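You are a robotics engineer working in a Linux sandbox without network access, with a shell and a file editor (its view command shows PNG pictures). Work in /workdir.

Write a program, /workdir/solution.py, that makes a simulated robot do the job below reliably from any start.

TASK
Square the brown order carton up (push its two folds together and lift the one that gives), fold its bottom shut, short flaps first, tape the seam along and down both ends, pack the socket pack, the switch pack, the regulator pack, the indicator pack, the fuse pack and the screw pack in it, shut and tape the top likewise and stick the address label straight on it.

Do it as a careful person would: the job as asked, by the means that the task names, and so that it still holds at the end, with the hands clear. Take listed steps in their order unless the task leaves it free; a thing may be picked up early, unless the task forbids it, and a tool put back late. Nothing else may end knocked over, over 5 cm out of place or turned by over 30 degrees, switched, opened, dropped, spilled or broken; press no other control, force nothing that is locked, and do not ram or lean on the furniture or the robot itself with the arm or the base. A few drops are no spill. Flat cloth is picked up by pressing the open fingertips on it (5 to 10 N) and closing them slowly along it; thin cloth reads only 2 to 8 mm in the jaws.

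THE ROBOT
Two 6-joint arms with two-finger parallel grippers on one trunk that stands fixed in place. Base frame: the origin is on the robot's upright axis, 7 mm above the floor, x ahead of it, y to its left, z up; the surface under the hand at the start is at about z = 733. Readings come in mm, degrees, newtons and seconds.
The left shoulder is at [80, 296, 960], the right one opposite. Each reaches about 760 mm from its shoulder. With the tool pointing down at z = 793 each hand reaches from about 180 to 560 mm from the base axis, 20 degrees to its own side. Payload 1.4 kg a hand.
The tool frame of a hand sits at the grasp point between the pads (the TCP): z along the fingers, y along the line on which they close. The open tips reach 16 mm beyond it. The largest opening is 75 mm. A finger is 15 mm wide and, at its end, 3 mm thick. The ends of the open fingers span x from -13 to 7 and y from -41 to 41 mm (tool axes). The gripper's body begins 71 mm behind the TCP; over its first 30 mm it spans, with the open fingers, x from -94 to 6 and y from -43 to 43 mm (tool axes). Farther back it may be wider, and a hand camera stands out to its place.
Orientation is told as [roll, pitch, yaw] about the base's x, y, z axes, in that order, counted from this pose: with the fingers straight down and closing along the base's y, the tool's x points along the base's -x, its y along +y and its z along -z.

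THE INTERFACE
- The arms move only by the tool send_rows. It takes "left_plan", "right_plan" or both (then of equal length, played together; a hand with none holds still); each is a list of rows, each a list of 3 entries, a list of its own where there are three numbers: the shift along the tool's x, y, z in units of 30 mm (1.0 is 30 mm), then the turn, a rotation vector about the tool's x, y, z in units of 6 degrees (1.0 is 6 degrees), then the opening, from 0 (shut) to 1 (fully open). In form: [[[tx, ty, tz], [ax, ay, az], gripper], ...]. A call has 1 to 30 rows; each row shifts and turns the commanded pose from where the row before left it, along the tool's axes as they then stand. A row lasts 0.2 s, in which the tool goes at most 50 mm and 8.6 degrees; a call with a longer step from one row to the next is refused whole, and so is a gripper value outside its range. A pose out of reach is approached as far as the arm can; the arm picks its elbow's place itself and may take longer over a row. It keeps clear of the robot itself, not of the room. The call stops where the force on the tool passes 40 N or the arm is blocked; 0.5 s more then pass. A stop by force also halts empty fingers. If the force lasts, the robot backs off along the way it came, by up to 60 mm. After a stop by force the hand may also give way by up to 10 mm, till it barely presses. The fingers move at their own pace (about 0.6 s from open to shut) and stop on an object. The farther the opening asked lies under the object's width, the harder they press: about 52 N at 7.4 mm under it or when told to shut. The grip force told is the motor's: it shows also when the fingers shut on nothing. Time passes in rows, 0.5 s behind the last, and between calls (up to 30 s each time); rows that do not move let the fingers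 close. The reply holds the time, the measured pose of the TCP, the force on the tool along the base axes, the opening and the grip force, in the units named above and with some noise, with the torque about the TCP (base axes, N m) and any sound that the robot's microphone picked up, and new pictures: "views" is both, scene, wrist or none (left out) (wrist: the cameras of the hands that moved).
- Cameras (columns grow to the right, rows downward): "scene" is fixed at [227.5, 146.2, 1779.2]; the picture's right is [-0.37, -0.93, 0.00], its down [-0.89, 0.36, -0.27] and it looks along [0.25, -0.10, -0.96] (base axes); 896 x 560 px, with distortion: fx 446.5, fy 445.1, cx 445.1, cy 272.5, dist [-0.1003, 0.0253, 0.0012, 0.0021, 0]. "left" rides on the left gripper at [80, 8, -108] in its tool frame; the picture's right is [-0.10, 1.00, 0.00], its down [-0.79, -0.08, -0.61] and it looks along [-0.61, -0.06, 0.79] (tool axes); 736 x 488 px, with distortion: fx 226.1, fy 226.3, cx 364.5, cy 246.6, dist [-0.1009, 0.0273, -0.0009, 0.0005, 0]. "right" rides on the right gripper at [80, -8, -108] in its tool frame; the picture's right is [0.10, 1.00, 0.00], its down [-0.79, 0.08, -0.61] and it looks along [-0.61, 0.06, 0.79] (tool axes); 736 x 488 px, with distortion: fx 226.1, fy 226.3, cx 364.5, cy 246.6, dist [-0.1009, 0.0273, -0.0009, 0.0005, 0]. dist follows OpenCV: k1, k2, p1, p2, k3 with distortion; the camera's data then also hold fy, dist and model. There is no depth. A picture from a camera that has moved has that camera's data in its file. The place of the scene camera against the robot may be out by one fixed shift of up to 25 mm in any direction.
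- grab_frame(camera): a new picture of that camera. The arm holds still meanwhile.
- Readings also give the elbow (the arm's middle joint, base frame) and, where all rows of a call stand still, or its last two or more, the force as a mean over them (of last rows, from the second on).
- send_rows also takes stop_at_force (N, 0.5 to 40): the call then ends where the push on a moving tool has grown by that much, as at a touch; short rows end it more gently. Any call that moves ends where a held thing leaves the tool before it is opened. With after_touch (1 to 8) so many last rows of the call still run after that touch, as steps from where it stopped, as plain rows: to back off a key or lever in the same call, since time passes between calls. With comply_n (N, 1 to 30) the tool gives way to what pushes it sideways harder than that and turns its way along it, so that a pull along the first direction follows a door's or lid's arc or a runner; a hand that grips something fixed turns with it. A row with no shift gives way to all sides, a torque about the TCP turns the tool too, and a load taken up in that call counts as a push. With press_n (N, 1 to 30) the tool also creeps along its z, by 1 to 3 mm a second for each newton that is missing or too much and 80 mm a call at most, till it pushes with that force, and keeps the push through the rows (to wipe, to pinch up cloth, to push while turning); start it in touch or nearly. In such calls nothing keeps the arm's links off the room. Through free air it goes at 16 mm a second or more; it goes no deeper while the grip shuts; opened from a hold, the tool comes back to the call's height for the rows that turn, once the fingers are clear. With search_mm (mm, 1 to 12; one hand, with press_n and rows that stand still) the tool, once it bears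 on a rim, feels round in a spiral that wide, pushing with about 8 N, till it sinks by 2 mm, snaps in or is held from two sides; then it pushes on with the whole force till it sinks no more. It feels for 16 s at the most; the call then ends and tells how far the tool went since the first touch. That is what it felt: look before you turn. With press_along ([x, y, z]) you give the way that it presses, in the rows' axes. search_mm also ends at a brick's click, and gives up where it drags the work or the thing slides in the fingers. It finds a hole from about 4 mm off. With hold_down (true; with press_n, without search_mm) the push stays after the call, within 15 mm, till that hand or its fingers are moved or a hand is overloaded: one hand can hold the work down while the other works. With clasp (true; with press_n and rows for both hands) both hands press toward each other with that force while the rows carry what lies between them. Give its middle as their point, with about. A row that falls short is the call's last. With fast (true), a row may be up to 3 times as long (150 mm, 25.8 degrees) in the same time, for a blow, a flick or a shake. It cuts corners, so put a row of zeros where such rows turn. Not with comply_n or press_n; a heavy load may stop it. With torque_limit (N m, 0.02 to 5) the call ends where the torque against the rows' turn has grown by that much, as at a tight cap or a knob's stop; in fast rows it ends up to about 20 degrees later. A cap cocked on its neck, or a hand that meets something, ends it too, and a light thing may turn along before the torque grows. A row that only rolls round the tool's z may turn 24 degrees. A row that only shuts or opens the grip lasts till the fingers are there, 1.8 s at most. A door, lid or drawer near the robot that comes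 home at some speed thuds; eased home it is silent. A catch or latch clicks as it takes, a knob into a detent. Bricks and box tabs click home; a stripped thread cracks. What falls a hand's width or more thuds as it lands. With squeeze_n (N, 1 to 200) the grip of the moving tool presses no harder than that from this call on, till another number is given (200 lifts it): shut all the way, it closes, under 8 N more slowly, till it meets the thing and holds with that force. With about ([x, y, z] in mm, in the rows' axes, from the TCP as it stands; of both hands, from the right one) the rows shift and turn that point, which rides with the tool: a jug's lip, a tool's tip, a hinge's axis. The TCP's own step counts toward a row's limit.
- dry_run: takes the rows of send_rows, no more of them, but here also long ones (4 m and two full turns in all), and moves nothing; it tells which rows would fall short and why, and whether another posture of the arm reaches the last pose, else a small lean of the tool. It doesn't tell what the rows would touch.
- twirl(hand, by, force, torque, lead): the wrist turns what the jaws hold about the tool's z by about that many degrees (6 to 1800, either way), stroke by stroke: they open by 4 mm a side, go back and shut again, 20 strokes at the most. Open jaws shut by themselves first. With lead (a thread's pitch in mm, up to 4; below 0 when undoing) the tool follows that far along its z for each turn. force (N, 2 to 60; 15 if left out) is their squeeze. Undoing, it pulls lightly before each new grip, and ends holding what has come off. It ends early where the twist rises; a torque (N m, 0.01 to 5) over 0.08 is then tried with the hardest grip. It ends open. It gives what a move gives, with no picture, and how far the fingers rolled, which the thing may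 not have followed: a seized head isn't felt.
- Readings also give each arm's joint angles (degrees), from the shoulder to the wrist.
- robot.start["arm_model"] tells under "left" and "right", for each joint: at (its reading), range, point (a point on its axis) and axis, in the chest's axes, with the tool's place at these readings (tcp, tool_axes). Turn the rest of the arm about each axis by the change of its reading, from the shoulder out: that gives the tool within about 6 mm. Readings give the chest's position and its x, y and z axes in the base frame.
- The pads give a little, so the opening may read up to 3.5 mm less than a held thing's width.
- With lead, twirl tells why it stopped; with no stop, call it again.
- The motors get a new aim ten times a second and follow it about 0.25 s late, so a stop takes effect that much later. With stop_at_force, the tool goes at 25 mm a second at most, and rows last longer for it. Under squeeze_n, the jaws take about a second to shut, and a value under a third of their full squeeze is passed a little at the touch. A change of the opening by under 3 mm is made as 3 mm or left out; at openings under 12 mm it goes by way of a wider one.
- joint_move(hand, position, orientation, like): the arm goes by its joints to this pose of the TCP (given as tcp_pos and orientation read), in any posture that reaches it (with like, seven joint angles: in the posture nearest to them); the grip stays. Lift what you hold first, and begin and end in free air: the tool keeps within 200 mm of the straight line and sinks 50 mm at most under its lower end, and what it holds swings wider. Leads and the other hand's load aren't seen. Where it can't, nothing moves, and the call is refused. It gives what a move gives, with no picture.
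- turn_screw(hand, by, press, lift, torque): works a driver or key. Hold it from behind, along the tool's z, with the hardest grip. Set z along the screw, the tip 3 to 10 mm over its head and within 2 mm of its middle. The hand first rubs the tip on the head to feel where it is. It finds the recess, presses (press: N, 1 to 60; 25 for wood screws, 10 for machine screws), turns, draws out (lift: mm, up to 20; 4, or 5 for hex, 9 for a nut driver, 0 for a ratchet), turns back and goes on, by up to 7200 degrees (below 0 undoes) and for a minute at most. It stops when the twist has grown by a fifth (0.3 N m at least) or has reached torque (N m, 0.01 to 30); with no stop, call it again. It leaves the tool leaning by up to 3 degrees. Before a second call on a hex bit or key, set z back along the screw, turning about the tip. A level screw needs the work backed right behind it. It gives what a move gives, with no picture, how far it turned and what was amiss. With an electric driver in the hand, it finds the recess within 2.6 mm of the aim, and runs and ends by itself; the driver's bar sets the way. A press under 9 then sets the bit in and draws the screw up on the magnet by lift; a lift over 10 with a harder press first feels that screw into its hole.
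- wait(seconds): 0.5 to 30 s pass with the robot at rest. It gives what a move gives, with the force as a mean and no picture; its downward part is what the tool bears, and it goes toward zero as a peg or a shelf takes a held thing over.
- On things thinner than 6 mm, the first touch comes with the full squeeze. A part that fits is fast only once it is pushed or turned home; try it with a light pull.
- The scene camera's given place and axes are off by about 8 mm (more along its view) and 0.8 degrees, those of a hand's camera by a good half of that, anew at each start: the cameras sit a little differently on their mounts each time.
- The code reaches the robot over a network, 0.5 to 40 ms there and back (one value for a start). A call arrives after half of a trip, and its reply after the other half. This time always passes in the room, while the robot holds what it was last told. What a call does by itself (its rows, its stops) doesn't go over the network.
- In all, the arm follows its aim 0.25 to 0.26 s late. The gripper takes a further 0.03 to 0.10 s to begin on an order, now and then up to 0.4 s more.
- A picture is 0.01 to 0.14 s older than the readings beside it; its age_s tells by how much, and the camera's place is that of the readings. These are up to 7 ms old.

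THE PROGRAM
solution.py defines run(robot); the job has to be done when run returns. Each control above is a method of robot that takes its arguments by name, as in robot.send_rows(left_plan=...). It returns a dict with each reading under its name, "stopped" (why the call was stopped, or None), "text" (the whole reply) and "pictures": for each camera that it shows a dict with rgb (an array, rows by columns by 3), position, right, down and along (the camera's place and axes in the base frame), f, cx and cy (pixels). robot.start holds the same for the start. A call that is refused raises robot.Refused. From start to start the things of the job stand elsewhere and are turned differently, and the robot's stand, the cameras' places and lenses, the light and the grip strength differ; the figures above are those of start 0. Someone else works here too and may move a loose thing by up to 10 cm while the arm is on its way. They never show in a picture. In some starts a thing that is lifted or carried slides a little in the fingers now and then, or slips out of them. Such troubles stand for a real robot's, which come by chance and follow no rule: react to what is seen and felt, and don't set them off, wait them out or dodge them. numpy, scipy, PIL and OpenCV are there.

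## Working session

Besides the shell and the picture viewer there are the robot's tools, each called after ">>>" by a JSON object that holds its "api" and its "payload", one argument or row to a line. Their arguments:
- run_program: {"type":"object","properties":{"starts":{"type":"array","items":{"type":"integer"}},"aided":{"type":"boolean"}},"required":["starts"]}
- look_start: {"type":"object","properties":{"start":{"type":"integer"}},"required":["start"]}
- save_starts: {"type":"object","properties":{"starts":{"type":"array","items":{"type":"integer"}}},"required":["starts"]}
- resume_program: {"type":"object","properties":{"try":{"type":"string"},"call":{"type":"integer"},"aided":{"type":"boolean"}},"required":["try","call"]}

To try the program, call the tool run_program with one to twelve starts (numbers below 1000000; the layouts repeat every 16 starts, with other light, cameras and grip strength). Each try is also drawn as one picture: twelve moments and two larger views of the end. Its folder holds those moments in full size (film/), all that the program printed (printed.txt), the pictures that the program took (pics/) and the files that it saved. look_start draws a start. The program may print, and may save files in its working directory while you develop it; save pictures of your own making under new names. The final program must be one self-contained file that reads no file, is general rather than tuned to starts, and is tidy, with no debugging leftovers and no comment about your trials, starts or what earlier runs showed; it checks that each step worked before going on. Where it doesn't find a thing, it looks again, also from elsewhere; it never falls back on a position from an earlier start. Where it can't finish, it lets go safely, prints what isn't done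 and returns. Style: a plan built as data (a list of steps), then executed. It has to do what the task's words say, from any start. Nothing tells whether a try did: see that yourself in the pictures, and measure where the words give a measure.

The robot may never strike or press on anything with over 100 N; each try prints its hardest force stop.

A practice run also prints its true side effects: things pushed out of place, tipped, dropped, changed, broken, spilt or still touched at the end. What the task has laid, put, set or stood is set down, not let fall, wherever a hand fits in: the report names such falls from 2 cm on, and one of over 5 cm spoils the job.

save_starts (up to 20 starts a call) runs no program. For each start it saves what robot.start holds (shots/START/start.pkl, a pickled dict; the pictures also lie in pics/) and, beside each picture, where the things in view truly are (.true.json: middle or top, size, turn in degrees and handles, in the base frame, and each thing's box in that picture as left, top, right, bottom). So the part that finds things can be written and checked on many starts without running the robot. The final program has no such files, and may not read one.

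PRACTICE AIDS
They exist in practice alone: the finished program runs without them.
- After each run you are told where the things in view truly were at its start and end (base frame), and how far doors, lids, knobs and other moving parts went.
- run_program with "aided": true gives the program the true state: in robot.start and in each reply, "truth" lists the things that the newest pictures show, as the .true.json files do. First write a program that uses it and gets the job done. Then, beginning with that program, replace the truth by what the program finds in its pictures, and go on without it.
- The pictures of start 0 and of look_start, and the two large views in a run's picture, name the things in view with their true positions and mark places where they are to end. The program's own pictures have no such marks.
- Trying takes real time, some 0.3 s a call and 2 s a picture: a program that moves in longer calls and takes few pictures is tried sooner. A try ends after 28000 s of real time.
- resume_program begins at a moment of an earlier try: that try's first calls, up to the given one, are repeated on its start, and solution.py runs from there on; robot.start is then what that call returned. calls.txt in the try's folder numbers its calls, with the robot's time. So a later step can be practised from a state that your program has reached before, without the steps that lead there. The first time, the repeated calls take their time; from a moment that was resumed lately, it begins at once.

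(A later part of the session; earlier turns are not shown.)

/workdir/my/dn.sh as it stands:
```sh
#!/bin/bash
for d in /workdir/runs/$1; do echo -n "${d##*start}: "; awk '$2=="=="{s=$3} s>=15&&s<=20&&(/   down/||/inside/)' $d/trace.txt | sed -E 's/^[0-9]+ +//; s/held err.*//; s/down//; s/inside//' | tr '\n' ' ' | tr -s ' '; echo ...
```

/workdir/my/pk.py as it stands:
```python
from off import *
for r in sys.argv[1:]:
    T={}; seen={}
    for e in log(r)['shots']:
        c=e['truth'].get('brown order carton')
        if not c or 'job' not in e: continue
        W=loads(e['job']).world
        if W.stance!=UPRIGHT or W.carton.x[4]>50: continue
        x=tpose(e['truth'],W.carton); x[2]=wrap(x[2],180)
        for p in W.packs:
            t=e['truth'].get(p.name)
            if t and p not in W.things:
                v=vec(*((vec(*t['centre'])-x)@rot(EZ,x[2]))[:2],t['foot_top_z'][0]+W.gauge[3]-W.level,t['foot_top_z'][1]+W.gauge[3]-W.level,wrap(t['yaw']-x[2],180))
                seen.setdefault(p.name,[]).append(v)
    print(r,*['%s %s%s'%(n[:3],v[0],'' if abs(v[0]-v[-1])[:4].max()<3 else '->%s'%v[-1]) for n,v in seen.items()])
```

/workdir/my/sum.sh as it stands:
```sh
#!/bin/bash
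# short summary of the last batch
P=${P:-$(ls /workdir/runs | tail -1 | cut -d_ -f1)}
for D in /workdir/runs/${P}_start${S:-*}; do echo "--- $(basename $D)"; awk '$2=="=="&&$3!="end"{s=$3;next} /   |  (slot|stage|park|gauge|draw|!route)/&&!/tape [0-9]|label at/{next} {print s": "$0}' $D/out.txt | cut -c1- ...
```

```bash
cd /workdir && cat src/a_kin.py src/b_arm.py
```

```text
import itertools
import math
from functools import lru_cache, partial

import cv2
import numpy as np

HANDS = ("left", "right")
SIDE = {"left": 1.0, "right": -1.0}
EX, EY, EZ = np.eye(3)
NOTHING = np.zeros(3)
DOWN = np.diag([-1.0, 1.0, -1.0])


# ---------------------------------------------------------------- geometry

def vec(*values):
    return np.array(values, float)


def norm(v):
    return math.sqrt(v @ v)


def unit(v):
    return v / max(norm(v), 1e-9)


def cross(a, b):
    return vec(a[1] * b[2] - a[2] * b[1], a[2] * b[0] - a[0] * b[2], a[0] * b[1] - a[1] * b[0])


def cs(degrees):
    return math.cos(math.radians(degrees)), math.sin(math.radians(degrees))


def heading(degrees):
    return vec(*cs(degrees), 0)


def bearing(v):
    return math.degrees(math.atan2(v[1], v[0]))


def wrap(degrees, period=360):
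    return (degrees + period / 2) % period - period / 2


def from_rotvec(v):
    return cv2.Rodrigues(np.radians(v))[0]


def rotvec(R):
    return np.degrees(cv2.Rodrigues(R)[0].ravel())


def rot(axis, degrees):
    return from_rotvec(unit(axis) * degrees)


def angle(R, S):
    return norm(rotvec(R @ S.T))


def from_rpy(rpy):
    return rot(EZ, rpy[2]) @ rot(EY, rpy[1]) @ rot(EX, rpy[0]) @ DOWN


def tool(z, x):
    """Tool axes with the fingers along z and the camera on the side of x."""
    z = unit(z)
    y = unit(cross(z, x))
    return np.array([cross(y, z), y, z]).T


def aim(azimuth, pitch, roll=0):
    """Tool axes with the fingers pitched below a compass direction, camera underneath."""
    e, (c, s) = heading(azimuth), cs(pitch)
    return tool(e * c - EZ * s, -e * s - EZ * c) @ rot(EZ, roll)


def rectangle(x0, x1, y0, y1):
    return np.array([(x0, y0), (x1, y0), (x1, y1), (x0, y1)], float)


def disc(x, y, radius, sides=20):
    return np.array([vec(x, y) + radius * vec(*cs(360 * i / sides)) for i in range(sides)])


def prism(outline, low, high):
    """Corners of a convex prism: the lower ring, then the upper."""
    return np.array([[(*corner, z) for corner in outline] for z in (low, high)], float)


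def block(x0, x1, y0, y1, z0=0, z1=1):
    return prism(rectangle(x0, x1, y0, y1), z0, z1)


def faces(solid):
    """Outward normals and offsets of a prism's sides, bottom and top."""
    low, high = solid
    sides = np.cross(np.roll(low, -1, 0) - low, high - low)
    end = cross(low[1] - low[0], low[2] - low[1])
    normals, points = np.vstack([sides, end, end]), np.vstack([low, low[0], high[0]])
    outward = np.sign(((points - solid.mean((0, 1))) * normals).sum(1))
    normals = normals * (outward / np.linalg.norm(normals, axis=1))[:, None]
    return normals, (normals * points).sum(1)


def pierced(planes, origin, rays):
    """Which rays from the origin meet a convex solid."""
    normals, offsets = planes
    rate = rays @ normals.T
    reach = (offsets - normals @ origin) / np.where(abs(rate) < 1e-9, 1e-9, rate)
    return np.where(rate < -1e-9, reach, 0).max(-1) < np.where(rate > -1e-9, reach, np.inf).min(-1)


def first_good(rated, enough):
    """Of pairs of a rating and a choice, the first that is good enough, or else the best."""
    best = (-np.inf, None)
    for pair in rated:
        best = max(best, pair, key=lambda entry: entry[0])
        if best[0] >= enough:
            break
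    return best


def solve(residuals, x, spread, noise, rounds=3, centre=None):
    """Robust Gauss-Newton fit, each parameter tied to its centre with the given spread."""
    x = np.array(x, float)
    centre = x.copy() if centre is None else centre
    for _ in range(rounds):
        r = residuals(x) / noise
        J = np.array([residuals(x + step) / noise - r for step in np.diag(spread) * 1e-3]) * 1e3
        weighted = J / (1 + r * r)
        x -= spread * np.linalg.solve(weighted @ J.T + np.eye(len(x)), weighted @ r + (x - centre) / spread)
    return x, residuals(x)


# ---------------------------------------------------------------- the arm's build

Q_LOW = vec(-148, -88, 22, -88, 4, -118)
Q_MAX = vec(173, 118, 175, 88, 178, 118)
UPPER, FORE, FORE_BEND, WRIST, HAND, CRANK = 264.0, 252.24, 13.76, 74.0, 166.3, 44.0
TIP = vec(0, 0, 15)
PAD = vec(5, 0, 15)
CAMERA = vec(80, 0, -108)


def shoulder(hand):
    return vec(60, 300 * SIDE[hand], 960)


def chain(hand, q):
    """The tool's place and axes, and a point on each joint's axis with that axis."""
    s = SIDE[hand]
    out, across = heading(-s * q[0]), heading(90 - s * q[0])
    upper, fore, link = (out * cs(t)[1] + EZ * cs(t)[0] for t in (q[1], q[1] + q[2] - FORE_BEND, q[1] + q[2] + q[3]))
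    root = shoulder(hand) + 20 * out
    elbow = root + UPPER * upper
    cuff = elbow + FORE * fore
    wrist = cuff + WRIST * link
    z, hinge = link * cs(q[4])[1] - s * across * cs(q[4])[0], cross(across, link)
    x = hinge * cs(q[5])[0] - s * cross(z, hinge) * cs(q[5])[1]
    return (wrist + HAND * z + CRANK * x, np.array([x, cross(z, x), z]).T,
            np.array([shoulder(hand), root, elbow, cuff, wrist, wrist]),
            np.array([-s * EZ, across, across, across, -s * hinge, -s * z]))


def fk(hand, q):
    return chain(hand, q)[:2]


def ik(hand, p, R):
    """Joint angles for a tool pose; beyond reach the elbow angle goes on falling."""
    s, x, z = SIDE[hand], R[:, 0], R[:, 2]
    wrist = p - HAND * z - CRANK * x - shoulder(hand)
    azimuth = bearing(wrist)
    out, across = heading(azimuth), heading(azimuth + 90)
    tilt = bearing((z[2], z @ out))
    c, n = cs(tilt)
    hinge = out * c - EZ * n
    u, v = wrist @ out - 20 - WRIST * n, wrist[2] - WRIST * c
    length = math.hypot(u, v)
    bend = math.degrees(math.acos(max(-1, min(1, (length ** 2 - UPPER ** 2 - FORE ** 2) / (2 * UPPER * FORE)))))
    lift = bearing((v, u)) - bearing((UPPER + FORE * cs(bend)[0], FORE * cs(bend)[1]))
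    return vec(-s * azimuth, lift, bend + FORE_BEND - max(0, length - UPPER - FORE),
               wrap(tilt - lift - bend - FORE_BEND),
               90 + s * math.degrees(math.asin(max(-1, min(1, z @ across)))),
               -s * bearing((x @ hinge, x @ cross(z, hinge))))


def gravity(hand, q):
    """The torque (N m) that the arm's own weight puts on each joint."""
    _, R, (_, root, elbow, cuff, wrist, _), axes = chain(hand, q)
    weight, moment, torque = 1.1, 62.5 * R[:, 2], np.zeros(6)
    for joint, mass, span in ((4, 0, NOTHING), (3, .47, wrist - cuff), (2, .98, cuff - elbow), (1, 1.47, elbow - root)):
        moment = moment + (weight + mass / 2) * span
        weight += mass
        torque[joint] = 9.81e-3 * cross(EZ, moment) @ axes[joint]
    return torque


def joint_torques(hand, q, force, at):
    p, R, points, axes = chain(hand, q)
    return (np.cross(p + R @ at - points, force) * axes).sum(1) / 1000


# ---------------------------------------------------------------- soft-arm control

STIFFNESS = np.radians([80, 80, 80, 10, 10, 10])    # N m a degree
FRICTION = vec(.28, .62, .56, .5, .45, .4)          # degrees of lag that move a joint
FLEX = vec(.04, .04, .04, .1, .1, .1)               # share of the lag that no encoder sees
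# Joint offsets, sag of joints 2 to 5, shift and tilt of the arm's foot, shift and turn of its camera.
TRIM = np.concatenate([np.zeros(6), (.04, .05, .6, .9), np.zeros(11)])
TRIM_SPREAD = vec(1, 1, 1, 5, 2, 4, .1, .1, .3, .3, 4, 4, 4, 1, 1, 5, 5, 5, .4, .4, .4)
# Balls (x, y, z, radius in the tool's axes) that fill a finger, and the gripper's body with its camera.
FINGER = np.array([(0, 1, 11, 4), (-8, 4, -10, 9), (-8, 14, -50, 14), (-42, 14, -45, 14), (-78, 14, -62, 14)])
PALM = np.array([(x, y, -84, 19) for x in (-12, -44, -76) for y in (-25, 25)]
                + [(-44, 0, -125, 30), (82, 0, -112, 16), (52, 0, -118, 14)])
TIP_BALLS, WRIST_BALL = 4, 2 * len(FINGER) + len(PALM)
ARM_BALLS = WRIST_BALL + 11


class Trouble(Exception):
    """A step did not do what it was meant to."""


def balls(hand, q, width=0):
    """Balls that fill the fingers, the gripper's body, the wrist, the forearm and the upper arm."""
    p, R, (_, root, elbow, cuff, wrist, _), axes = chain(hand, q)
    finger = FINGER + (0, width / 2, 0, 0)
    local = np.vstack([np.hstack([finger, finger * (1, -1, 1, 1)]).reshape(-1, 4), PALM])
    arm = [(*wrist, 31), (*(wrist + 62 * SIDE[hand] * axes[4]), 34), (*cuff, 42)]
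    arm += [(*(cuff + (elbow - cuff) * t), 38) for t in (.25, .5, .75)]
    arm += [(*(elbow + (root - elbow) * t), 55) for t in (0, .2, .4, .6, .8)]
    return np.vstack([np.column_stack([p + local[:, :3] @ R.T, local[:, 3]]), arm])


def apart(a, b):
    """The least gap between two sets of balls."""
    return (np.linalg.norm(a[:, None, :3] - b[:, :3], axis=-1) - a[:, 3:] - b[:, 3]).min()


class Scene:
    """Convex solids that the arms have to keep clear of."""

    def __init__(self, solids):
        normals, offsets = zip(*map(faces, solids))
        self.normals, self.offsets = np.vstack(normals), np.concatenate(offsets)
        self.firsts = np.cumsum([0, *map(len, offsets)])[:-1]

    def room(self, spheres):
        beyond = np.maximum.reduceat(spheres[:, :3] @ self.normals.T - self.offsets, self.firsts, 1)
        return (beyond - spheres[:, 3:]).min()


# The trunk; and the trunk, the mast and the shoulders with the margin that the robot keeps from them.
BODY = block(-100, 145, -425, 425, 600, 890)
GUARD = Scene([BODY, block(-100, 167, -435, 435, 600, 862), prism(disc(-38, 0, 35, 8), 600, 1800),
               *(prism(disc(*shoulder(hand)[:2], 70, 8), 600, 1025) for hand in HANDS)])


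class Way:
    """A goal for a hand: its point `at` lies on `point` and pushes there with `force`."""

    def __init__(self, point, R, at=NOTHING, grip=None, force=NOTHING):
        self.point, self.R, self.at, self.grip, self.force = point, R, at, grip, force
        self.p = point - R @ at

    def but(self, shift=NOTHING, **changes):
        return Way(**{**dict(point=self.point + shift, R=self.R, at=self.at, grip=self.grip, force=self.force),
                      **changes})

    def on(self, origin, axes):
        """The same goal, taken as given in a thing's own axes, for that thing at this pose."""
        return Way(origin + axes @ self.point, axes @ self.R, self.at, self.grip, axes @ self.force)

    def toward(self, other, t):
        start = self.p + self.R @ other.at
        return Way(start + (other.point - start) * t, from_rotvec(rotvec(other.R @ self.R.T) * t) @ self.R,
                   other.at, other.grip, self.force + (other.force - self.force) * t)


def listed(route):
    return route if isinstance(route, list) else [route]


class Arm:
    """Turns readings into true places, and true goals and pushes into commands."""

    def __init__(self, hand, reply):
        self.hand, self.trim, self.lead = hand, TRIM.copy(), np.zeros(6)
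        self.unload()
        self.read(reply, True)
        self.grip = min(75, self.width)

    def unload(self):
        """The load is a weight and its place in the tool's axes; the cargo is the balls that fill what is held."""
        self.load, self.cargo = (0, NOTHING), np.zeros((0, 4))

    def read(self, reply, halted=False):
        self.reading = {"position": reply[self.hand + "_tcp_pos"], "orientation": reply[self.hand + "_orientation"],
                        "like": reply[self.hand + "_joint angles"]}
        self.told = vec(*self.reading["position"]), from_rpy(self.reading["orientation"])
        self.width = reply[self.hand + "_grip_width"]
        if halted:
            self.sent = self.told
        q = ik(self.hand, *self.told)
        self.lag = ik(self.hand, *self.sent) - q
        self.q = q - FLEX * self.lag
        if halted:
            self.rest()

    def rest(self):
        self.goal, self.q_goal = self.posture(self.q), self.q

    def made_up(self, q, p, R, sense):
        """The robot makes up for a wrist offset by a shift of the tool, as far as a small change of the joints can."""
        change = ik(self.hand, p + sense * 3.6 * self.trim[3] * EX, R) - q
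        return q + change / max(1, abs(change).max() / 7.8)

    def place(self, q):
        trim, foot = self.trim, shoulder(self.hand)
        q = q + trim[:6] + vec(0, *trim[6:10], 0) * gravity(self.hand, q)
        p, R = fk(self.hand, self.made_up(q, *fk(self.hand, q), 1))
        lean = from_rotvec(vec(*trim[13:15], 0))
        return foot + trim[10:13] + lean @ (p - foot), lean @ R

    def joints(self, way):
        trim, foot = self.trim, shoulder(self.hand)
        lean = from_rotvec(vec(*trim[13:15], 0))
        pose = foot + lean.T @ (way.p - foot - trim[10:13]), lean.T @ way.R
        q = self.made_up(ik(self.hand, *pose), *pose, -1) - trim[:6]
        return q - vec(0, *trim[6:10], 0) * gravity(self.hand, q)

    def posture(self, q, grip=None):
        return Way(*self.place(np.array(q, float)), grip=grip)

    def point(self, at=None):
        p, R = self.place(self.q)
        return p + R @ (self.goal.at if at is None else at)

    def balls(self, way):
        own = balls(self.hand, ik(self.hand, way.p, way.R), self.width if way.grip is None else way.grip)
        return np.vstack([own, np.column_stack([way.p + self.cargo[:, :3] @ way.R.T, self.cargo[:, 3]])])

    def leeway(self, q, grip):
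        """How far the hand stays from where the robot would stop it for its own body's sake."""
        return GUARD.room(balls(self.hand, q, self.width if grip is None else grip)[:WRIST_BALL + 3])

    def slack(self, way):
        """How far the joints stay from their limits, and the hand from the body."""
        q = self.joints(way)
        q = np.array([q + self.strain(q, way), q, q + self.trim[:6]])
        return min(((q - Q_LOW) * (1, 1, .5, 1, 1, 1)).min(), (Q_MAX - q).min(), self.leeway(q[0], way.grip))

    def strain(self, q, way):
        """How far the command has to lie beyond the goal to give its push and carry the load."""
        weight, middle = self.load
        torque = joint_torques(self.hand, q, way.force, way.at) + joint_torques(self.hand, q, EZ * weight, middle)
        return torque / STIFFNESS * (1 + FLEX)

    def aims(self, ways):
        aims = [ik(self.hand, *self.sent)]
        worst = (0,)  #DEV
        for way in ways:
            q = self.joints(way)
            self.lead = np.clip(self.lead + 3 * (q - self.q_goal), -FRICTION, FRICTION)
            self.q_goal, self.goal = q, way
            wanted = q + self.strain(q, way) + self.lead
            aims.append(np.clip(wanted, Q_LOW, Q_MAX))
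            worst = max(worst, (abs(aims[-1] - wanted).max(), tuple(wanted.round()), tuple(way.point.round())))  #DEV
        if worst[0] > .5: print('  !limit', self.hand, *map(np.array, worst[1:]))  #DEV
        return aims

    def stride(self, qa, qb):
        """The length of a step, as a share of the longest row."""
        (p, R), (r, S) = fk(self.hand, qa), fk(self.hand, qb)
        return max(norm(p - r) / 46, angle(R, S) / 8)

    def row(self, q, grip):
        (p0, R0), (p, R) = self.sent, fk(self.hand, q)
        self.sent = p, R
        self.grip = self.grip if grip is None else grip
        return [(R0.T @ (p - p0) / 30).tolist(), (rotvec(R0.T @ R) / 6).tolist(), float(np.clip(self.grip / 75, 0, 1))]

    def steps(self, a, b, speed, turn):
        strain = self.strain(self.joints(b), b) - self.strain(self.joints(a), a)
        far = max(norm(b.p - a.p), norm(b.point - a.p - a.R @ b.at))
        pushing = abs(strain / vec(1, 1, 1, 3, 3, 3)).max()
        return max(1, math.ceil(max(far / speed, angle(a.R, b.R) / turn) + pushing))

    def swing(self, route, speed, turn):
        path = []
        for a, b in zip([self.goal] + route, route):
            qa, qb = self.joints(a), self.joints(b)
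            ways = [self.posture(q) for q in np.linspace(qa, qb, 13)]
            pace = max(max(norm(u.p - v.p) / speed, angle(u.R, v.R) / turn) for u, v in zip(ways, ways[1:]))
            path += [self.posture(q, b.grip) for q in np.linspace(qa, qb, math.ceil(12 * pace) + 1)[1:-1]] + [b]
        return [way.but(grip=None) if i < 2 and (way.grip or 0) > self.grip else way
                for i, way in enumerate(path[:-1])] + path[-1:]


class Rig:
    """Both arms together. Speeds are in millimetres and degrees a row."""

    def __init__(self, robot):
        self.robot, self.heard = robot, ""
        self.arm = {hand: Arm(hand, robot.start) for hand in HANDS}
        self.left, self.right = self.arm.values()

    def play(self, paths, **options):
        count = max(map(len, paths.values()))
        paths = {hand: (path + path[-1:] * count)[:count] for hand, path in paths.items()}
        aims = {hand: self.arm[hand].aims(path) for hand, path in paths.items()}
        beats = []
        for i in range(count):
            stride = max(self.arm[hand].stride(q[i], q[i + 1]) for hand, q in aims.items())
            parts = 1 if stride < 1 else math.ceil(1.3 * stride)
            beats += [(i, (k + 1) / parts) for k in range(parts)]
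        for first in range(0, len(beats), 30):
            reply = self.call("send_rows", **options, **{
                hand + "_plan": [self.arm[hand].row(q[i] + (q[i + 1] - q[i]) * t, paths[hand][i].grip)
                                 for i, t in beats[first:first + 30]] for hand, q in aims.items()})
        return reply

    def call(self, control, **arguments):
        try:
            reply = getattr(self.robot, control)(**arguments)
        except self.robot.Refused as refusal:
            for arm in self.arm.values():
                arm.sent = arm.told
            raise Trouble(f"the robot refused a move: {refusal}") from None
        self.heard += "".join(line for line in reply["text"].splitlines() if line.startswith("heard"))
        stopped = reply["stopped"] or ("out of reach" in reply["text"] and "a pose was out of reach")
        for arm in self.arm.values():
            arm.read(reply, bool(stopped))
        if stopped:
            raise Trouble(stopped)
        return reply

    def move(self, speed=30, turn=6, **routes):
        """Straight legs through each hand's ways; the hands keep in step."""
        routes = {hand: [self.arm[hand].goal] + listed(route) for hand, route in routes.items()}
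        paths = {hand: [] for hand in routes}
        for i in range(1, max(map(len, routes.values()))):
            legs = {hand: (route + route[-1:] * i)[i - 1:i + 1] for hand, route in routes.items()}
            count = max(self.arm[hand].steps(a, b, speed, turn) for hand, (a, b) in legs.items())
            for hand, (a, b) in legs.items():
                paths[hand] += [a.toward(b, (k + 1) / count) for k in range(count)]
        self.play(paths)

    def swing(self, speed=38, turn=6.8, **routes):
        """By the joints, for long ways through free air."""
        self.play({hand: self.arm[hand].swing(listed(route), speed, turn) for hand, route in routes.items()})

    def jaws(self, hand, grip, rows=4, **options):
        self.play({hand: [self.arm[hand].goal.but(grip=grip)] * rows}, **options)

    def pictures(self, hands):
        return self.play({hand: [self.arm[hand].goal] for hand in hands}, views="wrist")["pictures"]

    def wait(self, seconds):
        self.call("wait", seconds=seconds)

    def anchor(self):
        """Rows are steps from the last command; this makes that command known again after a stop."""
        for hand, arm in self.arm.items():
            arm.sent = arm.told
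            self.call("joint_move", hand=hand, **arm.reading)
```

```bash
cd /workdir && N=24 bash my/sum.sh | grep -v "label at\|tape 3 1[12] 3 True\|== end"; bash my/dn.sh '087*'; python3 my/pk.py $(ls runs|grep ^087)
```

```text
--- 087_start61
--- 087_start63
11: 225 tape the bottom seam: a pose was out of reach
--- 087_start65
4: 132 bring the packs within reach: stopped in row 17 (left hand): the force on the tool passed its limit at 58 N (the readings a
--- 087_start67
27: 539 put the tape gun back: the tape gun is not back in its place
--- 087_start75
4: 79 bring the packs within reach: the jaws closed to 66 mm on the regulator pack
4: 107 bring the packs within reach: stopped in row 22 (left hand): the force on the tool passed its limit at 40 N (the readings a
25: 554    tape 4 11 3 True
--- 087_start76
--- 087_start77
24: 413 fold the long top flaps: a finger slid off its flap
--- 087_start78
10: 206 fold the long bottom flaps: a flap does not give
--- 087_start80
2: 45 move the packs aside: stopped in row 4 (left hand): the held thing left the tool; the commanded pose is now the measured one
2: 62 move the packs aside: stopped in row 5 (left hand): the held thing left the tool; the commanded pose is now the measured one
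2: 120 move the packs aside: stopped in row 13 (left hand): the held thing left the tool; the commanded pose is now the measured o
--- 087_start82
--- 087_start86
24: 429 fold the long top flaps: a finger slid off its flap
--- 087_start89
61:  [0 1 5] 1.00 [0 -0 3] 0.93 [-1 2 1] 1.00 [-0 1 7] 0.98 [-1 1 -0] 0.99 0.99 [1 -0 -1] 0.98 0.98 
63:  [-1 -0 1] 1.00 [0 -2 2] 0.87 [1 0 4] 0.99 [-2 1 1] 0.97 [-2 2 0] 0.99 [0 1 4] 0.98 0.98 
65:  [-2 -2 5] 1.00 [-4 -3 1] 0.82 [2 -6 2] 0.97 [-0 -5 4] [-2 -3 3] 0.97 [-2 -4 0] 0.98 0.97 [-4 -2 0] 0.99 0.99 
67:  [-2 1 -0] 1.00 [-1 -2 3] 0.74 [1 -1 9] 1.00 [-2 -2 6] 0.98 [-1 -2 4] 0.98 0.99 [-0 -0 0] 0.98 0.98 
75:  [0 -1 2] 1.00 [0 -2 4] 0.92 [1 -2 5] 1.00 [-2 -2 5] 0.98 [1 -2 2] 0.98 0.99 [-1 -1 -1] 1.00 0.99 
76:  [-2 -1 3] 1.00 [-1 -2 2] 0.94 [-1 -2 5] 1.00 [-5 -0 2] 0.97 [-2 -1 2] 0.99 [-2 -1 5] 0.98 0.98 0.98 
77:  [-1 1 -0] 1.00 [-0 -0 2] 0.92 [-0 -0 3] 1.00 [-3 -0 3] 0.98 [0 -1 3] 0.99 [-1 -1 -3] 0.97 0.98 
78:  [-2 1 -0] 1.00 [-1 -1 -0] 0.86 [1 3 -1] [2 -1 2] 0.99 [-3 1 4] 0.97 [-3 1 -0] 0.98 0.99 [-1 1 2] 0.99 
80:  [-1 -2 2] 1.00 [-1 -0 -0] 0.76 [2 -2 3] 0.99 [-4 -1 2] 0.98 [0 -0 2] 0.99 0.99 [-2 1 -3] 0.98 0.98 
82:  [-1 0 2] 1.00 [0 -0 2] 0.92 [2 -2 5] 0.99 [1 -1 6] 0.98 [1 2 0] 0.99 0.99 [2 1 2] 0.97 0.97 
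86:  [-3 2 2] 1.00 [-3 0 2] 0.87 [-2 -0 3] 0.99 [-3 1 3] 0.98 [-4 3 -1] 0.99 0.99 [-3 -1 4] 0.98 0.98 
89:  [-3 -1 1] 1.00 [-1 -3 1] 0.80 [2 -3 1] 0.98 [-4 -2 4] 0.98 [-2 2 -0] 0.98 0.98 [-2 -1 2] 0.98 0.98 
087_start61 soc [44 20 4 53 -90]->[44 30 4 54 -88] swi [44 -24 4 53 -90] reg [-22 10 4 50 -2] ind [-32 -59 7 35 1] fus [45 0 50 83 -90] scr [-22 -6 45 79 1]
087_start63 soc [44 23 4 53 -89]->[44 27 4 53 -90] swi [44 -27 4 53 -90] reg [-25 10 4 50 1] ind [-33 -57 7 36 1] fus [45 2 50 83 -88] scr [-21 -3 45 79 1]
087_start65 soc [43 22 4 53 -90]->[45 27 4 53 -90] swi [44 -28 4 53 89] reg [-27 -1 4 46 1] ind [-34 -64 7 35 4] fus [44 0 50 83 89] scr [-24 -5 46 76 1]
087_start67 soc [44 23 3 53 -90] swi [43 -31 4 53 88] reg [-23 4 4 49 0] ind [-36 -63 7 35 -1] fus [43 4 50 83 86] scr [-24 -3 45 79 1]
087_start75 soc [41 24 4 54 -90] swi [42 -28 4 54 89] reg [-25 6 4 50 -1] ind [-36 -63 8 36 0] fus [44 3 50 84 89] scr [-24 -3 46 79 -2]
087_start76 soc [44 23 4 53 -90]->[44 28 5 53 -90] swi [43 -25 4 53 88] reg [-24 5 4 50 -1] ind [-34 -61 8 36 0] fus [42 -1 51 83 -89] scr [-25 -1 46 80 1]
087_start77 soc [43 24 4 53 -89]->[44 30 6 52 -90] swi [44 -23 4 52 -90] reg [-23 4 4 50 0] ind [-34 -62 7 35 1] fus [43 -2 50 83 -89] scr [-22 -1 46 79 -2]
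087_start78 soc [44 27 3 53 -90] swi [43 -25 4 52 -90] reg [-22 2 4 49 -1]->[-26 4 3 49 -1] ind [-35 -61 7 35 2] fus [43 1 49 83 88] scr [-26 -8 45 78 0]
087_start80 soc [45 21 3 53 -90]->[44 25 4 53 -90] swi [44 -30 4 54 -90] reg [-25 5 4 50 -1] ind [-34 -61 7 35 -1] fus [43 4 49 83 87] scr [-25 -3 45 79 2]
087_start82 soc [44 25 3 53 -90]->[44 29 3 54 -90] swi [44 -23 4 52 -90] reg [-23 6 4 49 -3] ind [-34 -59 7 35 -2] fus [46 -8 49 83 -90] scr [-20 -3 45 79 0]
087_start86 soc [44 24 3 53 -90]->[44 31 5 52 -90] swi [42 -22 3 52 -90] reg [-24 11 3 49 0] ind [-34 -60 7 35 1] fus [43 -5 50 82 -88] scr [-25 3 45 79 -1]
087_start89 soc [43 24 3 53 -90] swi [44 -28 4 53 -90] reg [-27 -0 4 50 -1]->[-23 0 4 46 -1] ind [-33 -61 7 35 1] fus [45 1 50 83 89] scr [-24 -6 46 76 1]
```

```bash
cd /workdir && cat src/f_things.py
```

```text
# ---------------------------------------------------------------- taking things and setting them down

def hover(way):
    return way.but(38 * EZ - 30 * way.R[:, 2], grip=min(75, way.grip + 36))


def grasp_ease(job, hand, grasp, x, scene):
    way = grasp.on(*job.world.pose(x)).but(grip=min(75, grasp.grip + 20))
    ease = job.ease(hand, [way, hover(way)], scene)
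    return ease if ease < 0 else min(ease, job.ease(hand, [way.but(8 * EZ)], scene, 0))


def usable(job, hand, thing, grasps, *places, least=5):
    """Those grasps that suit the thing where it lies and at these places, the easy ones first."""
    scene = job.scene(thing)
    eases = [min(grasp_ease(job, hand, grasp, x, scene) for x in (thing.x, *places)) for grasp in grasps]
    return [grasps[i] for i in sorted(range(len(grasps)), key=lambda i: -min(eases[i], 12)) if eases[i] >= least]


def holds(arm, width):
    return -5 < arm.width - width < 4.5


def reseat(thing):
    """Tells the arm where the weight and the bulk of what it holds now are."""
    seat, (weight, middle) = thing.seat(), thing.weight
    thing.holder.load = weight, (middle - seat.p) @ seat.R
    thing.holder.cargo = np.column_stack([(thing.bulk[:, :3] - seat.p) @ seat.R, thing.bulk[:, 3]])


def part_with(thing):
    """Notes that the thing is out of the hand, about where the hand had it."""
    origin, axes = thing.pose()
    thing.holder.unload()
    thing.holder, thing.x = None, vec(*origin[:2], bearing(axes[:, 0]))


def take(job, hand, thing, grasp, squeeze):
    arm = job.arm[hand]
    job.approach(thing, **{hand: hover(grasp.on(*thing.pose()))})
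    way = grasp.on(*thing.pose())
    job.move(14, **{hand: [hover(way).but(-20 * EZ), way.but(grip=min(75, way.grip + 20))]})
    job.jaws(hand, 0, 6, squeeze_n=squeeze)
    miss = arm.point() - way.point  #DEV
    if not holds(arm, grasp.grip):
        raise Trouble(f"the jaws closed to {arm.width:.0f} mm on the {thing.name}")
    thing.holder, thing.grasp, thing.source, thing.x = arm, grasp, thing.x, np.zeros(3)
    reseat(thing)
    job.move(14, **{hand: hover(way).but(grip=0)})
    print('   took', thing.name, 'miss', miss, 'width', arm.width, terr(thing, now()))  #DEV
    check_hold(thing)


def check_hold(thing):
    if not holds(thing.holder, thing.grasp.grip):
        raise Trouble(f"the {thing.name} has slipped")


def gauge_seat(job, thing, views):
    """Measures how the thing sits between the jaws."""
    before = thing.x.copy()
    fit = refine(thing, views, job.world.things, (14, 8, 4, 3), vec(6, 6, 5))
    note(job.world, thing, before, fit)  #DEV
    if fit < .15:
        thing.x = before
    reseat(thing)
    if abs(thing.x).max() > 10:
        raise Trouble(f"the {thing.name} has slid in the jaws")


def release(job, thing, play):
    """Opens the jaws by so much."""
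    arm = thing.holder
    check_hold(thing)
    part_with(thing)
    job.jaws(arm.hand, 0, 1)
    job.jaws(arm.hand, min(75, thing.grasp.grip + play), squeeze_n=200)


def carry(job, hand, goal):
    """Low and level, so that what may slip has not far to fall; or else by any free way."""
    arm, other, scene = job.arm[hand], job.other(hand), job.scene()
    for up in (0, 30, 45):
        ways = [arm.goal.toward(goal, t).but(up * EZ) for t in np.linspace(0, 1, 21)]
        if all(arm.slack(way) > 1 and min(scene.room(spheres), apart(spheres, other.balls(other.goal)) - 20) > 15
               for way in ways for spheres in [arm.balls(way)]):
            return job.move(22, 4.5, **{hand: [ways[0], ways[-1], goal]})
    return job.travel(**{hand: goal})


def put(job, thing, x):
    hand, way = thing.holder.hand, thing.seat().but(grip=0).on(*job.world.pose(x))
    carry(job, hand, hover(way).but(grip=0))
    job.move(12, **{hand: [way.but(30 * EZ), way.but(4 * EZ), way.but(EZ), way.but(-2 * EZ)]})
    print('   down', job.arm[hand].point() - way.point, terr(thing, now()))  #DEV
    if norm(job.arm[hand].point() - way.point) > 45:
        raise Trouble(f"the {thing.name} does not come down")
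    release(job, thing, 20)
    job.move(20, **{hand: hover(way).but(grip=None)})


def berths(job, hand, thing, turns, room):
    """Free places for the thing within the hand's reach: first those with that much room around them."""
    world = job.world
    gap, inside = gaps([*work_zone(job), *world.solids(thing)]), gaps(world.brinks())
    outline = np.vstack([np.linspace(solid[0], np.roll(solid[0], 1, 0), 4).reshape(-1, 3) for _, solid in thing.build()])
    places = []
    for azimuth, turn in itertools.product(SIDE[hand] * np.arange(-24, 80, 3), turns):
        middles, axes = shoulder(hand) + np.arange(220, 530, 12)[:, None] * heading(azimuth), rot(EZ, azimuth + turn)
        free = np.minimum(gap(middles[:, None] + outline @ axes.T).min(1), inside(middles + axes @ thing.weight[1]) - 25)
        places += [(-min(had, room), -k, abs(azimuth), *middle[:2], azimuth + turn)
                   for k, (middle, had) in enumerate(zip(middles, free)) if had >= 8]
    return [vec(*place[3:]) for place in sorted(places)]


def berth(job, hand, thing, grasps, later, turns, room):
    """One of the grasps, and a free place to take the thing to, at which one of the later grasps suits."""
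    scene = job.scene(thing)
    for x in berths(job, hand, thing, turns, room):
        if any(grasp_ease(job, hand, grasp, x, scene) >= 11 for grasp in later):
            for grasp in grasps[:4]:
                if grasp_ease(job, hand, grasp, x, scene) >= 9:
                    return grasp, x
    raise Trouble(f"there is no free place for the {thing.name}")


def in_the_way(job, thing):
    return gaps(work_zone(job))(thing.corners()).min() < 2


# ---------------------------------------------------------------- the tape gun

# To carry the gun, the hand's camera is on the side of the handle's end; to tape, on that of the roll.
CARRYING = [Way(vec(along, 0, 24), aim(0, pitch), grip=20) for pitch, along in ((90, 30), (78, 32), (66, 35), (55, 38))]
TAPING = [Way(vec(35, 0, 24), aim(180, 105), grip=20)]


def park_gun(job):
    """Leaves the gun beside the work, turned so that the hand can take it for taping."""
    gun = job.world.gun
    if not in_the_way(job, gun) and usable(job, "right", gun, TAPING):
        return
    grasp, x = berth(job, "right", gun, usable(job, "right", gun, CARRYING + TAPING, least=2), TAPING,
                     range(72, 289, 12), 30)
    print('  park', x)  #DEV
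    take_gun(job, grasp)
    put(job, gun, x)
    job.find(gun, job.views("right"))


def take_gun(job, grasp):
    gun = job.world.gun
    try:
        take(job, "right", gun, grasp, 200)
    finally:
        if job.gun_home is None and gun.holder:
            job.gun_home = gun.source


def return_gun(job):
    gun = job.world.gun
    if not usable(job, "right", gun, CARRYING + TAPING, job.gun_home, least=0):
        grasp, x = berth(job, "right", gun, usable(job, "right", gun, CARRYING + TAPING, least=2), CARRYING[2:3],
                         (90, -90, 78, -78), 30)
        take_gun(job, grasp)
        put(job, gun, x)
    for grasp in usable(job, "right", gun, CARRYING + TAPING, job.gun_home, least=0)[:1]:
        take_gun(job, grasp)
        put(job, gun, job.gun_home)
        job.find(gun, job.views("right"))
    if norm((gun.x - job.gun_home)[:2]) > 20 or abs(wrap(gun.x[2] - job.gun_home[2])) > 10:
        raise Trouble("the tape gun is not back in its place")


# ---------------------------------------------------------------- the packs

PACK_SQUEEZE = 14
# Where each pack is set down in the carton (across, along, over the table); and the fingers' pitch, lean and place on it.
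# All stay out of the arcs through which the short flaps are over-bent. Those on the far side lie crosswise.
SLOTS = {"socket pack": (32, 31, 5, 96, 15, -9), "switch pack": (32, -19, 5, 77, 15, -2),
         "regulator pack": (-27, 10, 5, 89, -8, -8), "indicator pack": (-28, -59, 7, 58, -11, 5),
         "fuse pack": (35, 1, 49, 89, 16, -3), "screw pack": (-24, 2, 47, 88, -4, -5)}
# The hand just fits the carton's length: where along it the hand's middle has to be, and how far behind the TCP that is.
HAND_MIDDLE = 5, 100


def pack_grasps(pack, pitches, azimuths=(90, -90), skews=(0,), back=-5, depth=26):
    x, y, z = size_of(pack)
    return [Way(max(9, z - depth) * EZ - back * heading(azimuth), aim(azimuth + skew, pitch), TIP, x if azimuth % 180 else y)
            for skew in skews for pitch in pitches for azimuth in azimuths]


def stands(pack):
    return size_of(pack) != PACKS[pack.name][1]


def next_grasps(pack):
    """The grasps for packing a pack or, if it stands on a narrow face, for laying it down."""
    if stands(pack):
        return pack_grasps(pack, [36], (0, 180), back=-3, depth=size_of(pack)[2] / 2)
    across, _, _, pitch, _, back = SLOTS[pack.name]
    return pack_grasps(pack, [pitch], (0, 180) if across > 0 else (90, -90), back=back, depth=12)


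def lay_down(job, pack, grasp):
    """Gives a standing pack a quarter turn about the line on which the jaws close."""
    standing, pack.build = pack.build, pack_builds(pack.name)[0]
    _, length, height = size_of(pack)
    turned = pack_grasps(pack, [126], [0 if grasp.grip == length else 90], back=0, depth=height / 2 + 3)
    try:
        turned, x = berth(job, "left", pack, turned, pack_grasps(pack, [85], (0, 90, 180, -90)), (-90, 90, 0, 180), 28)
    finally:
        pack.build = standing
    take(job, "left", pack, grasp, PACK_SQUEEZE)
    pack.build, pack.grasp = pack_builds(pack.name)[0], turned
    reseat(pack)
    put(job, pack, x)


def draw_in(job, pack, push):
    """Pulls a pack that is out of easy reach nearer, with a fingertip on its top."""
    world, height = job.world, size_of(pack)[2]
    gap = gaps([*world.solids(pack), *world.brinks()])
    line = (pack.pose()[0] - shoulder("left")) * (1, 1, 0)
    corners = pack.corners()
    pulls = [far * heading(bearing(-line) + turn) for far in (30, 50, 70, 90, 110) for turn in range(-90, 91, 15)]
    pulls = [pull for pull in pulls if gap(corners + pull).min() >= 12
             and gap(corners + np.linspace(pull / 4, pull, 6)[:, None]).min() >= 4]
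    if not pulls:
        raise Trouble(f"the {pack.name} is hemmed in")
    pull = min(pulls, key=lambda pull: max(400, norm(line + pull)) - min(30, gap(corners + pull).min()))

    def stroke(pitch, roll):
        top = Way(pack.pose()[0] + (height + 2) * EZ + 6 * unit(pull), aim(bearing(line), pitch, roll), TIP, 0)
        drag = push * (unit(pull) / 3 - EZ)
        return [top.but(40 * EZ - 30 * unit(line)), top.but(10 * EZ), top, top.but(force=-push * EZ),
                top.but(pull / 8, force=drag), top.but(pull, force=drag), top.but(pull), top.but(pull + 45 * EZ)]

    options = [(pitch, roll) for pitch in (60, 50, 42, 35, 30) for roll in (0, 90, -90)]
    job.approach(pack, left=job.easiest("left", stroke, options)[0].but(grip=75))
    ways = job.easiest("left", stroke, options)
    job.travel(left=ways[0])
    job.move(10, left=ways[1:])
    pack.x[:2] += pull[:2]
    job.jaws("left", 75)
    job.find(pack, job.views("left"))


def ready(job, pack):
    """Sees to it that the pack lies beside the work, where the hand can take it for packing."""
    for tries in range(7):
        suiting = [] if in_the_way(job, pack) else usable(job, "left", pack, next_grasps(pack))
        if suiting and not stands(pack):
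            return
        grasps = usable(job, "left", pack, pack_grasps(pack, (85, 70, 58, 48, 100, 112), (90, -90, 0, 180))
                        + pack_grasps(pack, (70, 58, 48), skews=(12, -12)))
        if suiting:
            print('  !lay down', pack.name, pack.x, size_of(pack))  #DEV
            lay_down(job, pack, suiting[0])
        elif grasps:
            grasp, x = berth(job, "left", pack, grasps, next_grasps(pack), (-90, 90, 0, 180), 28)
            print('  stage', pack.name, pack.x, x)  #DEV
            take(job, "left", pack, grasp, PACK_SQUEEZE)
            put(job, pack, x)
        else:
            print('  draw', pack.name, pack.x)  #DEV
            draw_in(job, pack, 3.5 + .7 * tries)
    raise Trouble(f"the {pack.name} is out of reach")


def gather_packs(job, only_in_the_way):
    for pack in sorted(job.world.things[3:], key=lambda pack: norm(pack.pose()[0] - shoulder("left"))):
        if in_the_way(job, pack) or not only_in_the_way:
            ready(job, pack)


def shows(pack, view, spots):
    colour = PACKS[pack.name][0]
    return lookup(view.mask["pale" if colour == "white" else colour], view.project(spots))


def lies_inside(job, pack, view):
    """Whether a good patch of the pack's colour shows in the carton."""
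    origin, axes = job.world.carton.pose()
    chart = shows(pack, view, origin + patch(66, 100, SLOTS[pack.name][2] + size_of(pack)[2]) @ axes.T)
    share = cv2.blur(chart, (41, 41), borderType=cv2.BORDER_CONSTANT).max()
    print('   inside %.2f' % share)  #DEV
    return share > .3


def off_middle(job, pack, view):
    """How far from the middle of the carton's length the pack lies."""
    (origin, axes), (across, _, height, *_) = job.world.carton.pose(), SLOTS[pack.name]
    spots = patch(18, 100, height + size_of(pack)[2] / 2) + 1.2 * across * EX
    rows = spots[shows(pack, view, origin + spots @ axes.T).mean(1) > .25, 0, 1]
    return np.median(rows) + 2 if len(rows) > 20 else 0


def in_carton(job, across, along, z, lean, grip=0):
    """A pose for the fingertips that keeps the gripper's body and camera between the short flaps."""
    pitch = min(bearing((HAND_MIDDLE[0] - along, 110)), np.interp(z, (40, 60, 120, 150), (95, 101, 101, 80)))
    return Way(vec(across, along, z), rot(EY, -lean) @ aim(-90, pitch), TIP, grip).on(*job.world.carton.pose())


def lower_in(job, pack):
    """Takes the pack and sets it down in the carton; if the hand catches on a flap, it tries a little aside."""
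    carton = job.world.carton
    across, along, height, pitch, lean, _ = SLOTS[pack.name]
    place_carton(job, packing_place(job), 30, 10)
    ready(job, pack)
    grasp = usable(job, "left", pack, next_grasps(pack))[0]
    take(job, "left", pack, grasp, PACK_SQUEEZE)

    def way(up, aside=0, share=1.0, shy=along < 0 < across):
        tilt = 14 + share * (lean - 14)
        origin = vec(18 + share * (across - 18), along - 15 * shy, height + grasp.grip / 2 * abs(cs(tilt)[1]) + up)
        held = pack.seat().but(grip=0).on(NOTHING, rot(EZ, 90 - bearing(grasp.R[:, 0])))
        body = held.p - HAND_MIDDLE[1] * held.R[:, 2]
        swing = bearing((body[2], origin[1] + body[1] - HAND_MIDDLE[0] - aside)) if share else min(0, 80 - pitch)
        return held.on(origin, rot(EY, -tilt) @ rot(EX, swing)).on(*carton.pose())

    gauge_seat(job, pack, job.approach(carton, left=way(205 - height, share=0),
                                       right=job.gaze("right", carton.pose()[0] - 150 * EY)))
    job.move(12, left=way(190 - height, share=0))
    for aside in (0, 7, -7):
        above = way(60 - height / 4, aside)
        job.move(12, left=[way(115 - height, aside, .55), above, way(9, aside)])
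        print('   near', aside, (job.left.point() - job.left.goal.point) @ carton.pose()[1], round(job.ease('left', [job.left.goal], job.scene())), job.left.q_goal, 'pitch', round(math.degrees(math.acos(-job.left.goal.R[:, 2] @ carton.pose()[1][:, 1]))))  #DEV
        if job.left.point()[2] - job.left.goal.point[2] < 10 or aside < 0:
            break
        job.move(12, left=above)
    job.move(8, left=[way(4, aside, shy=False), way(-1, aside, shy=False).but(force=-1.5 * EZ)])
    print('   down', (job.left.point() - job.left.goal.point) @ carton.pose()[1], terr(pack, now()))  #DEV
    release(job, pack, 5)
    job.move(12, left=above.but(grip=None))


def nudge(job, pack):
    """Pushes a pack against the far wall, which leaves room for the fingers beside it."""
    (_, length, height), (_, along, floor, *_, back) = PACKS[pack.name][1], SLOTS[pack.name]
    end, push = WIDE - BOARD - length - 6, .8 * job.world.carton.pose()[1][:, 0]
    job.jaws("left", 0)
    job.move(8, left=[in_carton(job, across, along + back, floor + height + up, lean).but(force=pushing * push)
                      for across, up, lean, pushing in
                      ((-20, 16, 2, 0), (-20, -14, 2, 0), (end, -14, 5, 1), (end - 5, -10, 5, 0), (end, 25, 7, 0))])


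def centre(job, pack, off):
    """Pushes a pack of the upper layer back to the middle of the carton's length, out of the short flaps' way."""
    size, (across, _, floor, _, lean, _) = PACKS[pack.name][1], SLOTS[pack.name]
    end, clear = size[across < 0] / 2 + 4, abs(off) + 13
    job.jaws("left", 0)
    job.move(8, left=[in_carton(job, .9 * across, np.sign(off) * (end + away), floor + size[2] + up, lean / 2)
                      for away, up in ((0, 35), (clear, 12), (clear, -14), (0, -14), (8, -10), (8, 35))])


def stow(job, name):
    world = job.world
    pack = next(pack for pack in world.packs if pack.name == name)
    across, along, floor, *_, back = SLOTS[name]

    def way_out():
        return [in_carton(job, 8, along + back, 150, 9, 40), in_carton(job, 18, along + back, 225, 14, 40)]

    if gaps([world.carton.corners()])(pack.pose()[0]) > 0:
        lower_in(job, pack)
    else:
        job.travel(left=way_out()[1])
        job.move(16, left=way_out()[0])
    if across > 0:
        nudge(job, pack)
    for pushes in range(3):
        job.move(16, left=way_out())
        view, = job.views("left")
        if not lies_inside(job, pack, view):
            raise Trouble(f"the {name} is not in the carton")
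        off = off_middle(job, pack, view)
        print('   off', off)  #DEV
        if floor < 40 or pushes == 2 or not 7 < abs(off) < 45:
            break
        job.move(16, left=way_out()[0])
        centre(job, pack, off)
    world.things.remove(pack)
```

```bash
cd /workdir && awk '$1>=90 && $1<=150' runs/087_start65/trace.txt | cut -c1-220; echo; awk '$1>=60 && $1<=125' runs/087_start75/trace.txt | cut -c1-220
```

```text
90    see regulator [672 68 -62] d [1 -2 1] 0.70 err [1 -2 -0] 
94    see regulator [628 168 -62] d [1 -1 0] 0.65 err [1 1 0] 
94   stage regulator pack [628 168 -62] [366 418 -69]
96    see regulator [628 166 -62] d [1 -1 -0] 0.72 err [2 -1 -0] 
99    took regulator pack miss [4 -2 3] width 49.1 held err [0 2 2]
101    down [-1 -1 1] held err [-0 2 1]
104   draw screw pack [686 -25 55]
106    see screw [687 -27 55] d [1 -1 -0] 0.61 err [1 -1 0] 
110    see screw [685 -19 55] d [57 -85 -1] 0.44 err [1 2 -0] 
110   draw screw pack [685 -19 55]
112    see screw [684 -22 55] d [-1 -3 -0] 0.62 err [0 -1 -0] 
116    see screw [682 -17 54] d [58 -87 -1] 0.46 err [1 0 -0] 
116   draw screw pack [682 -17 54]
118    see screw [682 -19 54] d [-1 -3 0] 0.62 err [0 -2 0] 
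122    see screw [677 -11 53] d [56 -84 -1] 0.44 err [1 0 0] 
122   draw screw pack [677 -11 53]
124    see screw [677 -13 53] d [-1 -2 0] 0.58 err [0 -1 0] 
128    see screw [676 -7 53] d [60 -86 -0] 0.46 err [2 1 0] 
128   draw screw pack [676 -7 53]
130    see screw [674 -10 53] d [-2 -3 -0] 0.58 err [0 -2 -0] 
132   >> ['stopped in row 17 (left hand): the force on the tool passed its limit at 58 N (the readings are from after the stop); the commanded pose is now the me']
132 bring the packs within reach: stopped in row 17 (left hand): the force on the tool passed its limit at 58 N (the readings are from after the stop); the commanded pose is now the measured one
144    see carton [438 83 -1 2] d [-0 0 0] 0.78 err [0 -1 -0] 
144    see tape [432 -609 -147] d [-5 -1 -1] 0.65  
144    see label [603 -518 -8] d [-1 0 -0] 0.79 err [-1 -1 -0] 
144    see socket [501 524 -62] d [-3 -2 1] 0.81 err [-1 1 1] 
144    see switch [540 423 -75] d [-3 1 0] 0.81 err [-0 1 0] 
144    see regulator [363 416 -71] d [-2 -1 -2] 0.64 err [-0 0 -2] 
144    see indicator [402 522 33] d [-5 -4 0] 0.73 err [-0 0 -1] 
144    see fuse [452 427 18] d [-1 -1 -1] 0.74 err [0 2 -0] 
144    see screw [673 -6 53] d [-1 4 -0] 0.78 err [0 -0 -0] 
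144   draw screw pack [673 -6 53]
146    see screw [673 -8 53] d [0 -2 0] 0.61 err [0 -2 -0] 
150    see screw [672 1 53] d [59 -83 1] 0.45 err [1 2 0] 
150   draw screw pack [672 1 53]

60    down [1 -1 2] held err [3 -1 -2]
63   draw regulator pack [670 588 17]
65    see regulator [673 586 17] d [3 -1 0] 0.72 err [4 0 -0] 
69    see regulator [713 622 16] d [140 82 -1] 0.62 err [8 -0 -1] 
69   draw regulator pack [713 622 16]
71    see regulator [709 626 16] d [-5 4 0] 0.67 err [3 4 -0] 
75    see regulator [652 604 105] d [42 27 89] 0.38 err [10 9 90] 
75   stage regulator pack [652 604 105] [486 577 33]
77    see regulator [654 606 115] d [3 2 10] 0.32 err [12 11 -80] 
77   !limit left [-26 85 20 33 98 6] [659 608 769]
78   !limit left [-26 85 20 33 98 6] [659 608 769]
79 bring the packs within reach: the jaws closed to 66 mm on the regulator pack
92    see carton [468 90 -1 2] d [-1 1 -0] 0.77 err [-1 -1 -1] 
92    see tape [396 -284 -68] d [-1 -1 2] 0.56 err [2 -2 0] 
92    see label [725 -303 -20] d [-0 -0 -0] 0.85 err [-0 -2 0] 
92    see socket [532 426 -72] d [-7 -2 3] 0.84 err [0 -0 -0] 
92    see switch [378 610 8] d [-0 -0 0] 0.84 err [-2 -1 0] 
92    see regulator [639 600 26] d [-15 -7 -89] 0.71 err [-1 2 -60] STANDS (42, 60, 50)
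92    see indicator [364 400 24] d [-1 0 -0] 0.79 err [-1 0 0] 
92    see fuse [397 501 -9] d [-0 1 -0] 0.80 err [-1 1 0] 
92    see screw [716 490 -83] d [-0 0 0] 0.79 err [-0 0 0] 
92   !lay down regulator pack [639 600 26] (42, 60, 50)
94    see regulator [644 601 23] d [5 1 -3] 0.54 err [5 3 -64] STANDS (42, 60, 50)
97    took regulator pack miss [-1 -3 1] width 59.0 held err [3 -0 -3]
100    down [-1 -3 -0] held err [-5 2 -0]
103   draw screw pack [716 490 -83]
103   !ease left -3
105    see screw [721 490 -83] d [5 -0 -0] 0.54 err [5 -0 0] 
105   !ease left -3
107   >> ['stopped in row 22 (left hand): the force on the tool passed its limit at 40 N (the readings are from after the stop); the commanded pose is now the me']
107 bring the packs within reach: stopped in row 22 (left hand): the force on the tool passed its limit at 40 N (the readings are from after the stop); the commanded pose is now the measured one
119    see carton [468 90 -1 2] d [0 0 -0] 0.77 err [-1 -1 -1] 
119    see tape [396 -283 -68] d [-0 0 0] 0.56 err [2 -1 0] 
119    see label [725 -302 -20] d [0 0 0] 0.86 err [-0 -1 0] 
119    see socket [532 425 -72] d [-1 -1 -0] 0.85 err [1 0 -0] 
119    see switch [378 611 8] d [-0 0 -0] 0.84 err [-2 -0 0] 
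119    see regulator [311 698 -29] d [-5 5 -176] 0.80 err [-2 1 3] 
119    see indicator [364 400 24] d [-0 0 -0] 0.77 err [-1 0 -0] 
119    see fuse [397 501 -9] d [-0 0 0] 0.78 err [-1 1 0] 
119    see screw [651 453 -75] d [-70 -38 8] 0.72 err [0 0 0] 
119   stage regulator pack [311 698 -29] [513 531 27]
121    see regulator [313 697 -33] d [2 -1 -3] 0.71 err [0 -0 0] 
124    took regulator pack miss [0 -3 -6] width 48.9 held err [3 -4 -6]
```

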